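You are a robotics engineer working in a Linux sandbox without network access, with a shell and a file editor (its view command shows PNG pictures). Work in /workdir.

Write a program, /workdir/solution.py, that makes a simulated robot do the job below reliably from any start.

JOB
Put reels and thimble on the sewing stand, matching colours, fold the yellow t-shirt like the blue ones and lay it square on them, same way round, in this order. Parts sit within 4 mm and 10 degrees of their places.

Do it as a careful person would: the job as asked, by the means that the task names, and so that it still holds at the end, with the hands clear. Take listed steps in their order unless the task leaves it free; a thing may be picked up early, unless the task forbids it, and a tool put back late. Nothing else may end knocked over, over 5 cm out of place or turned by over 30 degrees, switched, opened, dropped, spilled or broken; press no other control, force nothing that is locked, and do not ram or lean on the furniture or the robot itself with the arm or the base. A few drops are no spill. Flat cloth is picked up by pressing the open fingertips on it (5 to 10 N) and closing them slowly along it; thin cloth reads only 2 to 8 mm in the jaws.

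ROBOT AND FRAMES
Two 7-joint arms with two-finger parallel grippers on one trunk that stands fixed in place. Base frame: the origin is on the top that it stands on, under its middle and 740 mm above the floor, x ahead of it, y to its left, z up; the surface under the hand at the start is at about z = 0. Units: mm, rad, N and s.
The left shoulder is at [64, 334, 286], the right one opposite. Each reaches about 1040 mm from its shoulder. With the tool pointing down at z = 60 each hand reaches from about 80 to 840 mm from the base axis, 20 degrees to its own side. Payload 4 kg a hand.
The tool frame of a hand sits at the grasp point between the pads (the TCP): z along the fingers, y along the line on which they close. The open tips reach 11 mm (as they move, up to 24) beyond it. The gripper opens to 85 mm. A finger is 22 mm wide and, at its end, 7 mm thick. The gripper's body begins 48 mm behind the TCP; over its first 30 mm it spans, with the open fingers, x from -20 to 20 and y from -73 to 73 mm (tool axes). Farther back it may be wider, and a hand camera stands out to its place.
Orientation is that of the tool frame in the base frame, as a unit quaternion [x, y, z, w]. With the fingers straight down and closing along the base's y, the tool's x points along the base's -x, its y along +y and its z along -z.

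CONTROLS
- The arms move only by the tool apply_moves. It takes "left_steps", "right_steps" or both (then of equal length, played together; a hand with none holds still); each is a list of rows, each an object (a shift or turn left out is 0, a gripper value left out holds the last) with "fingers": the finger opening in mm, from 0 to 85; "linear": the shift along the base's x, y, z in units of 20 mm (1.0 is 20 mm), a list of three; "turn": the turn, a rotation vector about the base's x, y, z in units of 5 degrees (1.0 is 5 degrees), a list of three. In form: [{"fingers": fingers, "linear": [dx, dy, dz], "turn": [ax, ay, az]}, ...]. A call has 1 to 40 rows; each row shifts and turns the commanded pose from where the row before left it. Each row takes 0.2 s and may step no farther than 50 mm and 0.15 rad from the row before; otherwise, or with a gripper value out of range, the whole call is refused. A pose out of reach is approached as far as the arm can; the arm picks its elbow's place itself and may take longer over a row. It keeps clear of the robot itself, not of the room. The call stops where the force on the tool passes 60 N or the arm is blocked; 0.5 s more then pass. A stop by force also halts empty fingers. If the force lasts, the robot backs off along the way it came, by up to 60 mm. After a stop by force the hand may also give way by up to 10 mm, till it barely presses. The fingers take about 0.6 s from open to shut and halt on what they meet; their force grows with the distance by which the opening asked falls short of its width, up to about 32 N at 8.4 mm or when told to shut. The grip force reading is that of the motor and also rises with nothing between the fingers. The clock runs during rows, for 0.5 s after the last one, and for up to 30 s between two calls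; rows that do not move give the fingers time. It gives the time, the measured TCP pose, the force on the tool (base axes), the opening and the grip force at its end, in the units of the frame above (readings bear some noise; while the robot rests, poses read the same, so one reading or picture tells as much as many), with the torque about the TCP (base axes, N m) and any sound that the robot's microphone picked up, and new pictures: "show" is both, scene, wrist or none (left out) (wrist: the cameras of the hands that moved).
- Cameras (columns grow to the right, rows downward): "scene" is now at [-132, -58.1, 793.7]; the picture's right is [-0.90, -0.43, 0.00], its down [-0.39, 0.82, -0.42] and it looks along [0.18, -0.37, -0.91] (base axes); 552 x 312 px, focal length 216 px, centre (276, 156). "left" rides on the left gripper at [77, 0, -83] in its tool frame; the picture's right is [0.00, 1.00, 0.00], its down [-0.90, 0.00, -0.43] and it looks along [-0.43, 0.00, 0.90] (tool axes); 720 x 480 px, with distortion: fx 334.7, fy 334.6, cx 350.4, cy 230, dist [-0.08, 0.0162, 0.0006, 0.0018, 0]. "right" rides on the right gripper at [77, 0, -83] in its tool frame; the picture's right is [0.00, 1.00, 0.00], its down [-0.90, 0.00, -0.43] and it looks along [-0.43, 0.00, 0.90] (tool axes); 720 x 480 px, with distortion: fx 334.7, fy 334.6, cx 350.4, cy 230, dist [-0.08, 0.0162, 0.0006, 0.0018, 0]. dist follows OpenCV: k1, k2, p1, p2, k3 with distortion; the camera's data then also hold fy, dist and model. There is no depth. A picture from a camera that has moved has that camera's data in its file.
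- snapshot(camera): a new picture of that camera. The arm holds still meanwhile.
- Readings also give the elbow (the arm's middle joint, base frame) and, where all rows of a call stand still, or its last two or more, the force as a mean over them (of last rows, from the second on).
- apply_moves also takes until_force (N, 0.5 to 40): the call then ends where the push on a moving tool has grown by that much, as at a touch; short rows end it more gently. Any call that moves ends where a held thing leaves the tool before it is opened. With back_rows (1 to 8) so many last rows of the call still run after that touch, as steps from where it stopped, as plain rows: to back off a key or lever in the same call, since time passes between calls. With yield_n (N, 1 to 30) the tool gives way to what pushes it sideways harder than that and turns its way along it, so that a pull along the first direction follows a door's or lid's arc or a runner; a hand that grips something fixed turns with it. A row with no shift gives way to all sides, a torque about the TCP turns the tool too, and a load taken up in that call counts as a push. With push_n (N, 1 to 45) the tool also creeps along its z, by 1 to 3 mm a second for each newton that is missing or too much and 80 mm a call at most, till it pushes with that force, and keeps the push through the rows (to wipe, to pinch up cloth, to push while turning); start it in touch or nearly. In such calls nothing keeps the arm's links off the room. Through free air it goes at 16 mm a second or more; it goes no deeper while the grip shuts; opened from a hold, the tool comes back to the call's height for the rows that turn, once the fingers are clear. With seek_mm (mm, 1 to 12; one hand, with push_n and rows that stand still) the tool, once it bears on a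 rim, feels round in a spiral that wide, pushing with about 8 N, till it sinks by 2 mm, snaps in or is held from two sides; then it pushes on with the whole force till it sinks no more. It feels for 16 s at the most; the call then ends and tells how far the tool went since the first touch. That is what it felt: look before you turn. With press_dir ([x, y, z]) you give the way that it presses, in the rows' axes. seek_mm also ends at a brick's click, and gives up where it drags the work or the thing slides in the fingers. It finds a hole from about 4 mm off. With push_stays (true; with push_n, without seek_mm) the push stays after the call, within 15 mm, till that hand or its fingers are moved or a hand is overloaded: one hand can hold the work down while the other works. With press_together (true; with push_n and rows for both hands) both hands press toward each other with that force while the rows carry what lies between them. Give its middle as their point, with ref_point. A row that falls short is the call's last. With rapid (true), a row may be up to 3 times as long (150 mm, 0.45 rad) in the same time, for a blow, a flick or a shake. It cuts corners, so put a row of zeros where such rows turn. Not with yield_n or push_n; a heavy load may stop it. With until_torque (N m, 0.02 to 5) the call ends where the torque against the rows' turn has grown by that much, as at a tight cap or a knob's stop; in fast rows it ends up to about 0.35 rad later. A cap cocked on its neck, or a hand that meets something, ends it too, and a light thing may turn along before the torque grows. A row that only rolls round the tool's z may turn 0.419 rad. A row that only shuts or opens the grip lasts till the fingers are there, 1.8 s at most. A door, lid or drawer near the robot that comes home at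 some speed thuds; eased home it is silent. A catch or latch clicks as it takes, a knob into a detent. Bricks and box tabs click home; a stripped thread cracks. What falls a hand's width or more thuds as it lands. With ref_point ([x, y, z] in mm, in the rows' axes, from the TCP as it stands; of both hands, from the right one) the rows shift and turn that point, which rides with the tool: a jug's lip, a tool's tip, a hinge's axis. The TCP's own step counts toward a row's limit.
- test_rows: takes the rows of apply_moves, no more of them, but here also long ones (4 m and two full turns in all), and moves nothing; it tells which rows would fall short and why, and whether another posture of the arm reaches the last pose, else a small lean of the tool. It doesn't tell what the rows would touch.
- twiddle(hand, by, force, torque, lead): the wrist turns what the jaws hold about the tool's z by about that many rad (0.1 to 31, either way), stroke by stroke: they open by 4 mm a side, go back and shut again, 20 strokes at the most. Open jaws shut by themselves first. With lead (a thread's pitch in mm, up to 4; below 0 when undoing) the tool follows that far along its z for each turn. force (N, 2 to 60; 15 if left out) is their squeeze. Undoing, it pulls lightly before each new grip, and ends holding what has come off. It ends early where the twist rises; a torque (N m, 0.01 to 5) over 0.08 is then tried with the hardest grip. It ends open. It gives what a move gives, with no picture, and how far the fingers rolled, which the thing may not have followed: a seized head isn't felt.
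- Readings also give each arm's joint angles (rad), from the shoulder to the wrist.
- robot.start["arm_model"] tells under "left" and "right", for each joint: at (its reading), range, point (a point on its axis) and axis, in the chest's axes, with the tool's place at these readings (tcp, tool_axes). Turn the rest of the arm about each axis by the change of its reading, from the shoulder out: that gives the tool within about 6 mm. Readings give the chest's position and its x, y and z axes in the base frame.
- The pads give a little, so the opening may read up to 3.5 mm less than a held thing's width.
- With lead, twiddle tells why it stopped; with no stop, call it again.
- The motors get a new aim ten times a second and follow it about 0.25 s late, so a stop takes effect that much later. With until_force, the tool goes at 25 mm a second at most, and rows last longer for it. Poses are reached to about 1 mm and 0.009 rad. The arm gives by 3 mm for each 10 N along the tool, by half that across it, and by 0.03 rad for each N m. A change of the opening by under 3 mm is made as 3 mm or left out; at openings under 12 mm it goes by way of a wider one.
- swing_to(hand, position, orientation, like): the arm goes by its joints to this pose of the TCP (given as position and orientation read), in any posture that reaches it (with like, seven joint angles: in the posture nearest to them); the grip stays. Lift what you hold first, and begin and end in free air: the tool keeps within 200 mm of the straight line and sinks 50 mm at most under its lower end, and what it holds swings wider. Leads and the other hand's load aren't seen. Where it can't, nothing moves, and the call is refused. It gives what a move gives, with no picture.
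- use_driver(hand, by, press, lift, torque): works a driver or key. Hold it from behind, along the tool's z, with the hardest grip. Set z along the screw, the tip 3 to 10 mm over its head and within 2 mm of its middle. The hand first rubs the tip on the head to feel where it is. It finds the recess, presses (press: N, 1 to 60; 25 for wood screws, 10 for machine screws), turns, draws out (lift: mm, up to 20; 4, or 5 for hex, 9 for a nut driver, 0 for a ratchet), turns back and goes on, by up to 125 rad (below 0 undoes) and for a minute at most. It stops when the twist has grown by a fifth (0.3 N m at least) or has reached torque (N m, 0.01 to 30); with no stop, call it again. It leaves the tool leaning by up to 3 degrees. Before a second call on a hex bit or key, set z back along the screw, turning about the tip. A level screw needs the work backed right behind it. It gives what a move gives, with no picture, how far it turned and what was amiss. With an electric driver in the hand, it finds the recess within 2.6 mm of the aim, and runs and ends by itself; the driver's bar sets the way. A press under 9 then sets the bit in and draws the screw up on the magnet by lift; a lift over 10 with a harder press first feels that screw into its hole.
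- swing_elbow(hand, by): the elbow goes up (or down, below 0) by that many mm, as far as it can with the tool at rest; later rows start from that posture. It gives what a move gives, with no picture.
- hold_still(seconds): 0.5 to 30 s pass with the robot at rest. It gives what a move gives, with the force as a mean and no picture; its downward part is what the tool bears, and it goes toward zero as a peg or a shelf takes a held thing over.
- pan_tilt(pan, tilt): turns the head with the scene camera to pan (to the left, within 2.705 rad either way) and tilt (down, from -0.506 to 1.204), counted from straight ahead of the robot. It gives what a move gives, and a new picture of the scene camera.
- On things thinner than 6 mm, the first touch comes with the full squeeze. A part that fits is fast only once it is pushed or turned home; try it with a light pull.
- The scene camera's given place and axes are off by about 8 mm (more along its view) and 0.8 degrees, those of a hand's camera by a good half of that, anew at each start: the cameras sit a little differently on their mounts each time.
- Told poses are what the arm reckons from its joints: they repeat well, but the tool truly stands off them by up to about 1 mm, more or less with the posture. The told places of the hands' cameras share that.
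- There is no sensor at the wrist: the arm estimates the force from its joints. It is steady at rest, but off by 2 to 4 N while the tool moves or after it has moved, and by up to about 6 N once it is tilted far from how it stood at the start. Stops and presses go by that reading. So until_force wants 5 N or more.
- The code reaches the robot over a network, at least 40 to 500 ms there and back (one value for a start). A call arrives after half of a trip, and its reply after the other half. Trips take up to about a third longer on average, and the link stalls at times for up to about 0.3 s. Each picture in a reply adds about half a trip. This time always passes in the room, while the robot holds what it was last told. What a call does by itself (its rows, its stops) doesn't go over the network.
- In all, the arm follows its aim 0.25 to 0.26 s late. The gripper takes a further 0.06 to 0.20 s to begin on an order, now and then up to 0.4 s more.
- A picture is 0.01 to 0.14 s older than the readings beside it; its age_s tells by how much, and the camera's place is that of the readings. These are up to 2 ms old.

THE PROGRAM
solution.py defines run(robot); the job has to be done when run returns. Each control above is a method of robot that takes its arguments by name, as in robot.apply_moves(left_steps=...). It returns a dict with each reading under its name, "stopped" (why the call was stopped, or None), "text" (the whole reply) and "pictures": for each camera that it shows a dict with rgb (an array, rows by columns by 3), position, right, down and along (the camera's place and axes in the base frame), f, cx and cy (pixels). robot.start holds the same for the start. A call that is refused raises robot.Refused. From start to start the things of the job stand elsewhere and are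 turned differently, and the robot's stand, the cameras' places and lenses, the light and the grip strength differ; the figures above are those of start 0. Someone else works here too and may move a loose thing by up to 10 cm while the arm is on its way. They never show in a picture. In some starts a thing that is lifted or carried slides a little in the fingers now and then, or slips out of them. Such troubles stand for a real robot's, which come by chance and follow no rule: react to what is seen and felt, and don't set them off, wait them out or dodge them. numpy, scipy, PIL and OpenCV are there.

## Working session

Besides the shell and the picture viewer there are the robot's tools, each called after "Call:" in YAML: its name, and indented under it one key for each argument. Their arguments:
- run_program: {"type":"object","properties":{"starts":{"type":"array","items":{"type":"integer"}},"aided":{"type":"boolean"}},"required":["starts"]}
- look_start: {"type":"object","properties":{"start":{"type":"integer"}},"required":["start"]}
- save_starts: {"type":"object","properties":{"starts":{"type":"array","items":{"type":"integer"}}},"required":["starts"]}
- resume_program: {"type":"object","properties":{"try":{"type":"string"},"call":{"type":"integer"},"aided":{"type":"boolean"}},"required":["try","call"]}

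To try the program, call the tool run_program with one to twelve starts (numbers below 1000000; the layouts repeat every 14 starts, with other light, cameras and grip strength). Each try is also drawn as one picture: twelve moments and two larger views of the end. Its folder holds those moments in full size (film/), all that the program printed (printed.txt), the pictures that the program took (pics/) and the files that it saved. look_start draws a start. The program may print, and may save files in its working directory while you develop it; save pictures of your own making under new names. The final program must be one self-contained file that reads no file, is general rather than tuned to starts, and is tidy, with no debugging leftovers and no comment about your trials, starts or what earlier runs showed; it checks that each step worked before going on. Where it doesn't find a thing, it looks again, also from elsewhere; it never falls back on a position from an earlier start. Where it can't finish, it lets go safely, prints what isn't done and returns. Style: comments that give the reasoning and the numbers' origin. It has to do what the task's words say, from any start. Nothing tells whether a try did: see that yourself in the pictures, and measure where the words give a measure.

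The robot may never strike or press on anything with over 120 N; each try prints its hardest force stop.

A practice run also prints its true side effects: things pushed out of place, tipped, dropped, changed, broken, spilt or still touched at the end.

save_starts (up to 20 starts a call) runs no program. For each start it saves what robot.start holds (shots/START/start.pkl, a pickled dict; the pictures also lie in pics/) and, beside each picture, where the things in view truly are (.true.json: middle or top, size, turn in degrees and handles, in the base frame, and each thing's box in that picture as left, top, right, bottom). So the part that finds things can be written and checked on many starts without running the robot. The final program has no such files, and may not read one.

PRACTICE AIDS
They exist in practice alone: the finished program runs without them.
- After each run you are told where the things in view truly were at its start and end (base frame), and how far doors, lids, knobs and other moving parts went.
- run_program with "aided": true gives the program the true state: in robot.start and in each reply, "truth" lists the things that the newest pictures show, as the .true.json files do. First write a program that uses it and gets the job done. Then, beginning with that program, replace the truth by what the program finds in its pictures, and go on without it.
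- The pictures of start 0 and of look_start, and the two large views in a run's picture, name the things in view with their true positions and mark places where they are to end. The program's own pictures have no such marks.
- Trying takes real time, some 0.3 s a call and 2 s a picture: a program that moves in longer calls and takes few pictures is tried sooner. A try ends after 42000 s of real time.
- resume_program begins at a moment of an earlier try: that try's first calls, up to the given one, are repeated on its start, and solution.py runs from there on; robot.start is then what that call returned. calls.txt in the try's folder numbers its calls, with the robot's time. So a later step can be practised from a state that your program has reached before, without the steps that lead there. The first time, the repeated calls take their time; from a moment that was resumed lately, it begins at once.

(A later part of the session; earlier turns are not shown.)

```bash
cd /workdir && cat src/b_motion.py
```

```text
# ---------------------------------------------------------------- the arms

TIP = 24.0          # shut fingertips reach this far beyond the TCP (data sheet)
BITE = 17.0         # pinched cloth sits this far beyond the TCP, just inside the tips

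# A waypoint: the point `reach` mm along the fingers goes to p.  R is the wished
# orientation; `firm` weighs it about the tool's x, y and z, so that a hand that
# is far out or close to its own base may lean where the step allows it.
# On the way there the wrist may `unwind` from its stop by a whole turn.
Key = namedtuple("Key", "p R fingers firm reach unwind", defaults=(None, None, (1, 1, 1), 0.0, True))
EXACT = (40, 40, 40)


def finger_reach(opening):
    """How far the tips stand beyond the TCP: they swing on an arc, from 24 mm shut to 11 mm open."""
    return TIP - 13.0 * (opening / 85.0) ** 2.5


def on_mast(z):
    """The middle of the head's mast, which leans back by 1 in 5 (measured in pictures)."""
    return (12 - 0.2 * z) * X + z * UP


class Arm:
    """Kinematics from robot.start["arm_model"], with balls for the arm's bulk."""

    # (link, height in the upright arm above the shoulder, radius), sized from pictures of the arm
    LINK_BALLS = ((1, 105, 50), (1, 210, 48), (2, 315, 48), (2, 421, 58),
                  (3, 525, 46), (3, 630, 42), (4, 735, 48), (5, 810, 42))
    # (x, y, z in the tool frame, radius): flange, its sensor head, gripper body,
    # knuckles, hand camera and, last, the fingers
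    TOOL_BALLS = ((0, 0, -165, 44), (55, 25, -165, 24), (55, -25, -165, 24), (-35, 0, -125, 30),
                  (0, 0, -100, 42), (0, 42, -62, 24), (0, -42, -62, 24), (82, 0, -93, 28),
                  (0, 0, -25, 24), (0, 0, 8, 15))

    def __init__(self, hand, model, chest):
        self.side = SIDE[hand]
        self.limits = np.array(model["range"], float)
        self.rest = np.array(model["at"], float)
        self.points = np.array(model["point"]) + chest
        self.cross = np.array([np.cross(np.eye(3), a) for a in unit(model["axis"])])
        self.tcp = np.array(model["tcp"]) + chest
        self.axes = Rot.from_matrix(np.array(model["tool_axes"]).T).as_matrix()
        self.shoulder = at(self.points[0], self.points[1, 2])
        R, t = (a[0] for a in self._links(np.zeros((1, 7))))
        self.link = np.array([b[0] for b in self.LINK_BALLS] + [6] * len(self.TOOL_BALLS))
        self.radius = np.array([b[-1] for b in self.LINK_BALLS + self.TOOL_BALLS], float)
        # The room kept from the other arm: the robot's own guard stops two links 22 mm apart, two hands 5 mm apart.
        self.berth = self.radius + np.where(self.link < 6, 32, 14)
        self.centres = np.array([R[k].T @ (self.shoulder + h * UP - t[k]) for k, h, _ in self.LINK_BALLS]
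                                + [self.tcp + self.axes @ b[:3] for b in self.TOOL_BALLS])

    def _links(self, Q):
        angle = (Q - self.rest)[:, :, None, None]
        R = np.eye(3) + np.sin(angle) * self.cross + (1 - np.cos(angle)) * (self.cross @ self.cross)
        t = self.points[..., None] - R @ self.points[..., None]
        for k in range(1, 7):
            t[:, k] = R[:, k - 1] @ t[:, k] + t[:, k - 1]
            R[:, k] = R[:, k - 1] @ R[:, k]
        return R, t[..., 0]

    def poses(self, Q):
        """TCP, tool axes and ball centres for each row of joint angles."""
        R, t = self._links(Q)
        balls = (R[:, self.link] @ self.centres[..., None])[..., 0] + t[:, self.link]
        return R[:, 6] @ self.tcp + t[:, 6], R[:, 6] @ self.axes, balls

    def pose(self, q):
        return tuple(a[0] for a in self.poses(q[None]))

    def elbow_up(self, tcp, R):
        """Closed-form posture with the elbow on top; it ignores the links' 12 mm offsets."""
        upper, fore, hand = (norm(a - b) for a, b in ((self.points[3], self.points[1]),
                                                      (self.points[5], self.points[3]),
                                                      (self.tcp, self.points[5])))
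        wrist = tcp - hand * R[:, 2] - self.shoulder
        bend = np.arccos(np.clip((wrist @ wrist - upper ** 2 - fore ** 2) / (2 * upper * fore), -0.8, 0.9))
        lift = (np.arctan2(norm(wrist[:2]), wrist[2])
                - np.arctan2(fore * np.sin(bend), upper + fore * np.cos(bend)))
        W = turn(Y, -lift - bend) @ turn(UP, -bearing(wrist)) @ R * (-1, -1, 1)
        q = vec(-self.side * bearing(wrist), lift, 0, bend, self.side * np.arctan2(W[1, 2], W[0, 2]),
                np.arccos(np.clip(W[2, 2], -1, 1)), self.side * np.arctan2(W[2, 1], -W[2, 0]))
        return np.clip(q, *self.limits.T)


class Room:
    """What the arms keep off: the top, upright cylinders on it, and walls."""

    def __init__(self, arms):
        # x, y, radius, height: the foot of the head's mast with its bracket, and the arms' feet
        self.fixed = [(-40, 0, 35, 120), (25, 0, 45, 120)] + [(*a.shoulder[:2], 55, 340) for a in arms]
        self.things = {}
        self.low, self.high = vec(-2000, -2000), vec(2000, 2000)

    def gap(self, points):
        posts = np.array(self.fixed + [c for group in self.things.values() for c in group], float)
        out = norm(points[..., None, :2] - posts[:, :2]) - posts[:, 2]
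        over = points[..., None, 2] - posts[:, 3]
        gap = np.hypot(np.maximum(out, 0), np.maximum(over, 0)) + np.minimum(np.maximum(out, over), 0)
        walls = np.minimum(points[..., :2] - self.low, self.high - points[..., :2])
        return np.minimum(np.minimum(gap.min(-1), walls.min(-1)), norm(points - on_mast(points[..., 2:])) - 28)


class Body:
    """The robot's newest readings, and moves through waypoints for one hand or both."""

    CLEARANCE = 14.0
    # Kept from each joint's ends, because the robot places the elbow a little
    # differently from this model.  The upper arm stays off the vertical, the
    # elbow off the stretched arm, and the wrist bends one way only.
    SPARE = np.array([(0.3, 0.3), (2.42, 0.3), (0.5, 0.5), (0.35, 0.1), (0.3, 0.3), (2.4, 0.1), (0.2, 0.2)])

    def __init__(self, robot):
        self.robot = robot
        self.state = dict(robot.start)
        chest = vec(*self.state["chest position"])
        self.arm = {h: Arm(h, self.state["arm_model"][h], chest) for h in HANDS}
        self.room = Room(self.arm.values())
        self.jammed, self.missed = set(), {h: [] for h in HANDS}

    def call(self, control, **arguments):
        reply = getattr(self.robot, control)(**arguments)
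        self.state.update(reply)
        return reply

    def position(self, hand, reach=0.0):
        return vec(*self.state[hand + "_position"]) + reach * self.axes(hand)[:, 2]

    def axes(self, hand):
        return Rot.from_quat(self.state[hand + "_orientation"]).as_matrix()

    def joints(self, hand):
        return vec(*self.state[hand + "_joint angles"])

    def opening(self, hand):
        return self.state[hand + "_grip_width"]

    def force(self, hand):
        return vec(*self.state[hand + "_ft_force"])

    def _strain(self, hand, Q, key, other):
        """Weighted misfits of the postures Q for a waypoint; `other` holds the other arm's balls."""
        arm = self.arm[hand]
        tcp, R, balls = arm.poses(Q)
        twist = Rot.from_matrix(key.R.T @ R).as_rotvec()
        low, high = arm.limits[:, 0] + self.SPARE[:, 0], arm.limits[:, 1] - self.SPARE[:, 1]
        gap = self.room.gap(balls)
        gap[:, :-2] = np.minimum(gap[:, :-2], balls[:, :-2, 2] + 6)
        gap[:, [0, -2, -1]] = np.inf  # the arm is joined to its foot, and the fingers are meant to touch
        tool = slice(len(arm.LINK_BALLS), None)
        own = norm(balls[:, tool, None] - balls[:, None, :3]) - arm.radius[:3]
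        gap[:, tool] = np.minimum(gap[:, tool], own.min(-1))
        crowding = [np.maximum(self.CLEARANCE + arm.radius - gap, 0)]
        if other is not None:
            apart = (norm(balls[:, :, None] - other) - arm.berth).min(-1)
            crowding.append(np.maximum(arm.berth - apart, 0))
        return np.hstack([0.5 * (tcp + key.reach * R[:, :, 2] - key.p), twist * key.firm,
                          30 * (np.maximum(Q - high, 0) + np.minimum(Q - low, 0)),
                          1.5 * Q[:, 2:3] * (0.25 + np.abs(np.sin(Q[:, 1:2]))), 0.12 * np.hstack(crowding)])

    def _settle(self, hand, q, key, other, rounds):
        """Damped Gauss-Newton steps on the strain; gives the posture and its cost."""
        probe = np.vstack([np.zeros(7), 1e-4 * np.eye(7)])
        shares = vec(0, 0.1, 0.3, 0.6, 1)[:, None]
        for _ in range(rounds):
            strain = self._strain(hand, q + probe, key, other)
            slope = (strain[1:] - strain[0]) / 1e-4
            step = -np.linalg.solve(slope @ slope.T + 0.02 * np.eye(7), slope @ strain[0])
            trials = q + shares * step * min(1, 0.4 / (np.abs(step).max() + 1e-9))
            # The position weighs so much that each trial is first pulled back onto it.
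            tcp, R, _ = self.arm[hand].poses(trials)
            aim = strain[0, :3] + (trials - q) @ slope[:, :3]
            trials += (aim - 0.5 * (tcp + key.reach * R[:, :, 2] - key.p)) @ np.linalg.pinv(slope[:, :3], 0.02)
            costs = (self._strain(hand, trials, key, other) ** 2).sum(1)
            q, cost = trials[costs.argmin()], costs.min()
            if costs[0] - cost < 1e-4:
                break
        return q, cost

    def posture(self, hand, key, near=None, other=None, rounds=20):
        """The best posture for a waypoint and its cost: about the square of the lean it needs, in rad."""
        seeds = [self.arm[hand].elbow_up(key.p - key.reach * key.R[:, 2], key.R)]
        if near is not None and np.abs(near - seeds[0]).max() > 0.7:
            seeds = [near] + seeds * bool(key.unwind or np.abs(near - seeds[0]).max() < np.pi)
        found = [self._settle(hand, q, key, other, rounds) for q in seeds]
        travel = [0 if near is None else 0.01 * norm(q - near) ** 2 for q, _ in found]
        return found[np.argmin([cost + way for (_, cost), way in zip(found, travel)])]

    def balls(self, hand, q=None):
        return self.arm[hand].pose(self.joints(hand) if q is None else q)[2]

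    def _postures(self, starts, keys):
        """Postures of both arms at a waypoint for each hand that moves, and what they cost."""
        ends, costs = dict(starts), {}
        for h in keys:
            ends[h] = self.posture(h, keys[h], starts[h])[0]
        if len(keys) == 2:  # each arm gives way by half
            ends = {h: (q + self._settle(h, q, keys[h], self.balls(OTHER[h], ends[OTHER[h]]), 4)[0]) / 2 for h, q in ends.items()}
        for h in list(keys) * len(keys):
            ends[h], costs[h] = self._settle(h, ends[h], keys[h], self.balls(OTHER[h], ends[OTHER[h]]), 6)
        return ends, sum(costs.values())

    def effort(self, ways, bound=np.inf):
        """How awkward a plan is, up to a bound."""
        postures, total = {h: self.joints(h) for h in HANDS}, 0.0
        for keys in zip(*ways.values()):
            if total > bound:
                break
            ends, cost = self._postures(postures, dict(zip(ways, keys)))
            travel = max(np.abs(ends[h] - postures[h]).max() for h in ways)
            total += cost + 0.01 * travel ** 2 + 0.003 * sum(ends[h][6] ** 2 for h in ways)
            postures = ends
        return total

    def _leg(self, starts, keys, step):
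        """Postures, row by row, on the straight way from the postures `starts` to a waypoint for each hand."""
        ends = self._postures(starts, keys)[0]
        ways, count = {}, 1
        for h, key in keys.items():
            tcp, R, _ = self.arm[h].pose(starts[h])
            p, spin = tcp + key.reach * R[:, 2], turn_between(R, self.arm[h].pose(ends[h])[1])
            # The shortest turn may run the wrist into its stop; then the joints show the way.
            halfway = self.arm[h].pose((starts[h] + ends[h]) / 2)[1]
            by_joints = norm(turn_between(turn(spin, norm(spin) / 2) @ R, halfway)) > 0.5
            ways[h] = p, R, spin, by_joints
            angle = np.abs(ends[h] - starts[h]).max() if by_joints else norm(spin)
            count = int(max(count, np.ceil(norm(key.p - p) / step), np.ceil(angle / 0.13)))
        now, track = dict(starts), []
        for done in range(count):
            share = (done + 1) / count
            for h, (p, R, spin, by_joints) in ways.items():
                wish = (self.arm[h].pose(starts[h] + share * (ends[h] - starts[h]))[1] if by_joints
                        else turn(spin, share * norm(spin)) @ R)
                key = keys[h]._replace(p=p + share * (keys[h].p - p), R=wish, firm=np.maximum(keys[h].firm, 3))
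                now[h] = self._settle(h, now[h] + (ends[h] - now[h]) / (count - done), key,
                                      self.balls(OTHER[h], now[OTHER[h]]), 3)[0]
            track.append(dict(now))
        return track

    def rows(self, ways, step=45.0):
        """Rows for apply_moves that take each hand through its list of waypoints."""
        postures = {h: self.joints(h) for h in HANDS}
        last = {h: (self.position(h), self.axes(h)) for h in ways}
        rows = {h: [] for h in ways}
        for keys in zip(*ways.values()):
            keys = {h: k if k.R is not None else k._replace(R=last[h][1]) for h, k in zip(ways, keys)}
            origin = {h: last[h][0] + k.reach * last[h][1][:, 2] for h, k in keys.items()}
            track = self._leg(postures, keys, step)
            for index, postures in enumerate(track):
                steps = {}
                for h, key in keys.items():
                    R = self.arm[h].pose(postures[h])[1]
                    if index == len(track) - 1 and norm(turn_between(R, key.R)) < 0.01:
                        R = key.R
                    tcp = origin[h] + (index + 1) / len(track) * (key.p - origin[h]) - key.reach * R[:, 2]
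                    steps[h] = tcp - last[h][0], turn_between(last[h][1], R)
                    last[h] = tcp, R
                # A row may step 50 mm and 0.15 rad, in units of 20 mm and 5 degrees.
                parts = int(max(max(norm(s) / 49.5, norm(w) / 0.149) for s, w in steps.values())) + 1
                for h, (shift, spin) in steps.items():
                    row = {"linear": (shift / parts / 20).tolist(), "turn": (np.degrees(spin) / parts / 5).tolist()}
                    if keys[h].fingers is not None:
                        row["fingers"] = float(keys[h].fingers)
                    rows[h] += [row] * parts
        return rows

    def play(self, rows, show="none", **options):
        """Runs rows, at most 40 or about 70 degrees of turning to a call; a stop not asked for is a trouble.
        The reply lists under "short" the hands that fell behind, which ends the rows too."""
        count = len(next(iter(rows.values())))
        turning = max(sum(norm(row.get("turn", [0])) for row in r) for r in rows.values())
        for some in np.array_split(np.arange(count), max(-(-count // 40), round(turning / 14))):
            for hand in rows if turning > 1 else ():
                self.raise_elbow(hand)
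            aims = {h: self.position(h) + 20 * sum(vec(*r[k].get("linear", [0])) for k in some) for h, r in rows.items()}
            reply = self.call("apply_moves", **{h + "_steps": [r[k] for k in some] for h, r in rows.items()},
                              show=show if some[-1] == count - 1 else "none", **options)
            short = [h for h in rows if norm(self.position(h) - aims[h]) > 25]
            if reply["stopped"]:
                self.jammed.update(h for h in rows if "blocked" in reply["stopped"])
                if "until_force" not in options and "push_n" not in options:
                    raise Trouble(reply["stopped"])
            if reply["stopped"] or short:
                break
        return {**reply, "short": short}

    def raise_elbow(self, hand, limit=0.42):
        """Turns of the tool swing the elbow sideways, while the plans count on it being within 10 cm of the top."""
        q = self.joints(hand)
        if abs(q[2]) * (0.25 + abs(np.sin(q[1]))) > limit:
            self.call("swing_elbow", hand=hand, by=150)
            q = self.joints(hand)
            if q[1] < 0 and abs(q[2]) > 1.2:
                self.jammed.add(hand)
                raise Trouble(f"the {hand} elbow went up on the far side of its shoulder")

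    def move(self, ways, step=45.0, **options):
        """Takes each hand through its waypoints.  If one falls behind, an elbow may be in its way."""
        ways = {h: [way] if isinstance(way, Key) else way for h, way in ways.items()}
        for elbows in ((), HANDS):
            for hand in elbows:
                self.raise_elbow(hand, 0.12)
            reply = self.play(self.rows(ways, step), **options)
            if not reply["short"]:
                return reply
        for hand in reply["short"]:
            self.jammed.add(hand)
            self.missed[hand].append(ways[hand][-1].p)
        raise Trouble(f"the {hand} hand did not get where it should")

    def _snags(self, hand, way):
        """How deep the arm would cut into a margin of 6 mm around anything, row by row."""
        arm, postures, depths = self.arm[hand], {h: self.joints(h) for h in HANDS}, []
        other = self.balls(OTHER[hand])
        for key in way:
            for postures in self._leg(postures, {hand: key}, 45.0):
                balls = self.balls(hand, postures[hand])
                gap = np.minimum(self.room.gap(balls), (norm(balls[:, None] - other) - arm.berth).min(1))
                # The robot's own guard stops a hand some 35 mm sooner at the foot of its arm.
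                foot = norm(balls[:, :2] - arm.shoulder[:2]) - 90 + np.maximum(balls[:, 2] - 340, 0)
                gap[len(arm.LINK_BALLS):] = np.minimum(gap, foot)[len(arm.LINK_BALLS):]
                cramped = 0.05 * max(230 - norm(balls[-1, :2] - arm.shoulder[:2]), 0)  # the arm is folded up tight there
                depths.append(np.maximum(arm.radius + 6 - gap, 0)[1:].max() + cramped)
        return depths

    def travel(self, hand, *keys, **options):
        """A move that goes round whatever stands in the straight way to its first waypoint."""
        here, goal = self.position(hand), keys[0].p
        halfway = self.arm[hand].pose((self.joints(hand) + self.posture(hand, keys[0])[0]) / 2)
        aside, best = unit(np.cross(UP, goal - here)), ([], self._snags(hand, keys[:1]))
        vias = [at(halfway[0], max(here[2], goal[2])), at(halfway[0], 380)]
        for via in vias + [(here + goal) / 2 + d * aside + 40 * UP for d in (110, -110, 240, -240)]:
            if any(best[1]):
                detour = [Key(via, halfway[1], keys[0].fingers)]
                best = min(best, (detour, self._snags(hand, detour + [keys[0]])), key=lambda way: sum(way[1]))
        if max(best[1]) > max(best[1][0], min(best[1][-1], 35), 16):  # the balls are 10 mm bulkier than the arm
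            self.missed[hand].append(keys[-1].p)
            raise Trouble(f"there is no free way for the {hand} hand")
        return self.move({hand: best[0] + list(keys)}, **options)

    def rest(self, hand, outward=0.1, reach=450, height=380):
        way = toward(SIDE[hand] * outward)
        return Key(at(self.arm[hand].shoulder + reach * way, height), tool_axes(-UP, way))

    def make_way(self, hand, keys):
        """Takes the other arm out of the room that this one needs at these waypoints."""
        other, radius = OTHER[hand], self.arm[hand].radius
        needed = np.array([self.balls(hand, self.posture(hand, key)[0]) for key in keys])

        def gap(q):
            return (norm(needed[:, :, None] - self.balls(other, q)) - radius - radius[:, None]).min()

        if gap(None) < 110:
            rests = [self.rest(other, a, *place) for a in (-0.3, 0.1, 0.5, 0.9) for place in ((300, 450), (450, 380))]
            costs = [cost + max(130 - gap(q), 0) / 100 + 0.01 * norm(q - self.joints(other))
                     for q, cost in (self.posture(other, rest, other=self.balls(hand)) for rest in rests)]
            self.travel(other, rests[np.argmin(costs)])

    def unjam(self):
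        """Brings an arm that rows could not move on back to rest by its joints."""
        while self.jammed:
            hand = self.jammed.pop()
            rest = self.rest(hand)
            for _ in range(3):
                away = 26 * UP + sum(20 * unit(at(self.position(hand) - p))
                                     for p in (self.arm[hand].shoulder, self.position(OTHER[hand])))
                self.call("apply_moves", **{hand + "_steps": [{"linear": (away / 20).tolist()}] * 2})
                with suppress(self.robot.Refused):
                    self.call("swing_to", hand=hand, position=rest.p.tolist(), like=self.posture(hand, rest)[0].tolist(),
                              orientation=Rot.from_matrix(rest.R).as_quat().tolist())
                    break

    def persist(self, step):
        """Does a step, and does it anew after a trouble."""
        for _ in range(3):
            self.unjam()
            with suppress(Trouble):
                return step()
        raise Trouble("the arms do not get free")

    def shift(self, shifts, step=45.0, fingers=None, **options):
        """A straight move of each hand by its own vector, without a turn."""
        count = int(max(norm(s) for s in shifts.values()) / step) + 1
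        grip = {} if fingers is None else {"fingers": float(fingers)}
        return self.play({h: [{"linear": (s / count / 20).tolist(), **grip}] * count
                          for h, s in shifts.items()}, **options)

    def grip(self, hands, *openings):
        """Takes the fingers through the openings given, a row for each."""
        return self.play({h: [{"fingers": float(w)} for w in openings] for h in hands})
```

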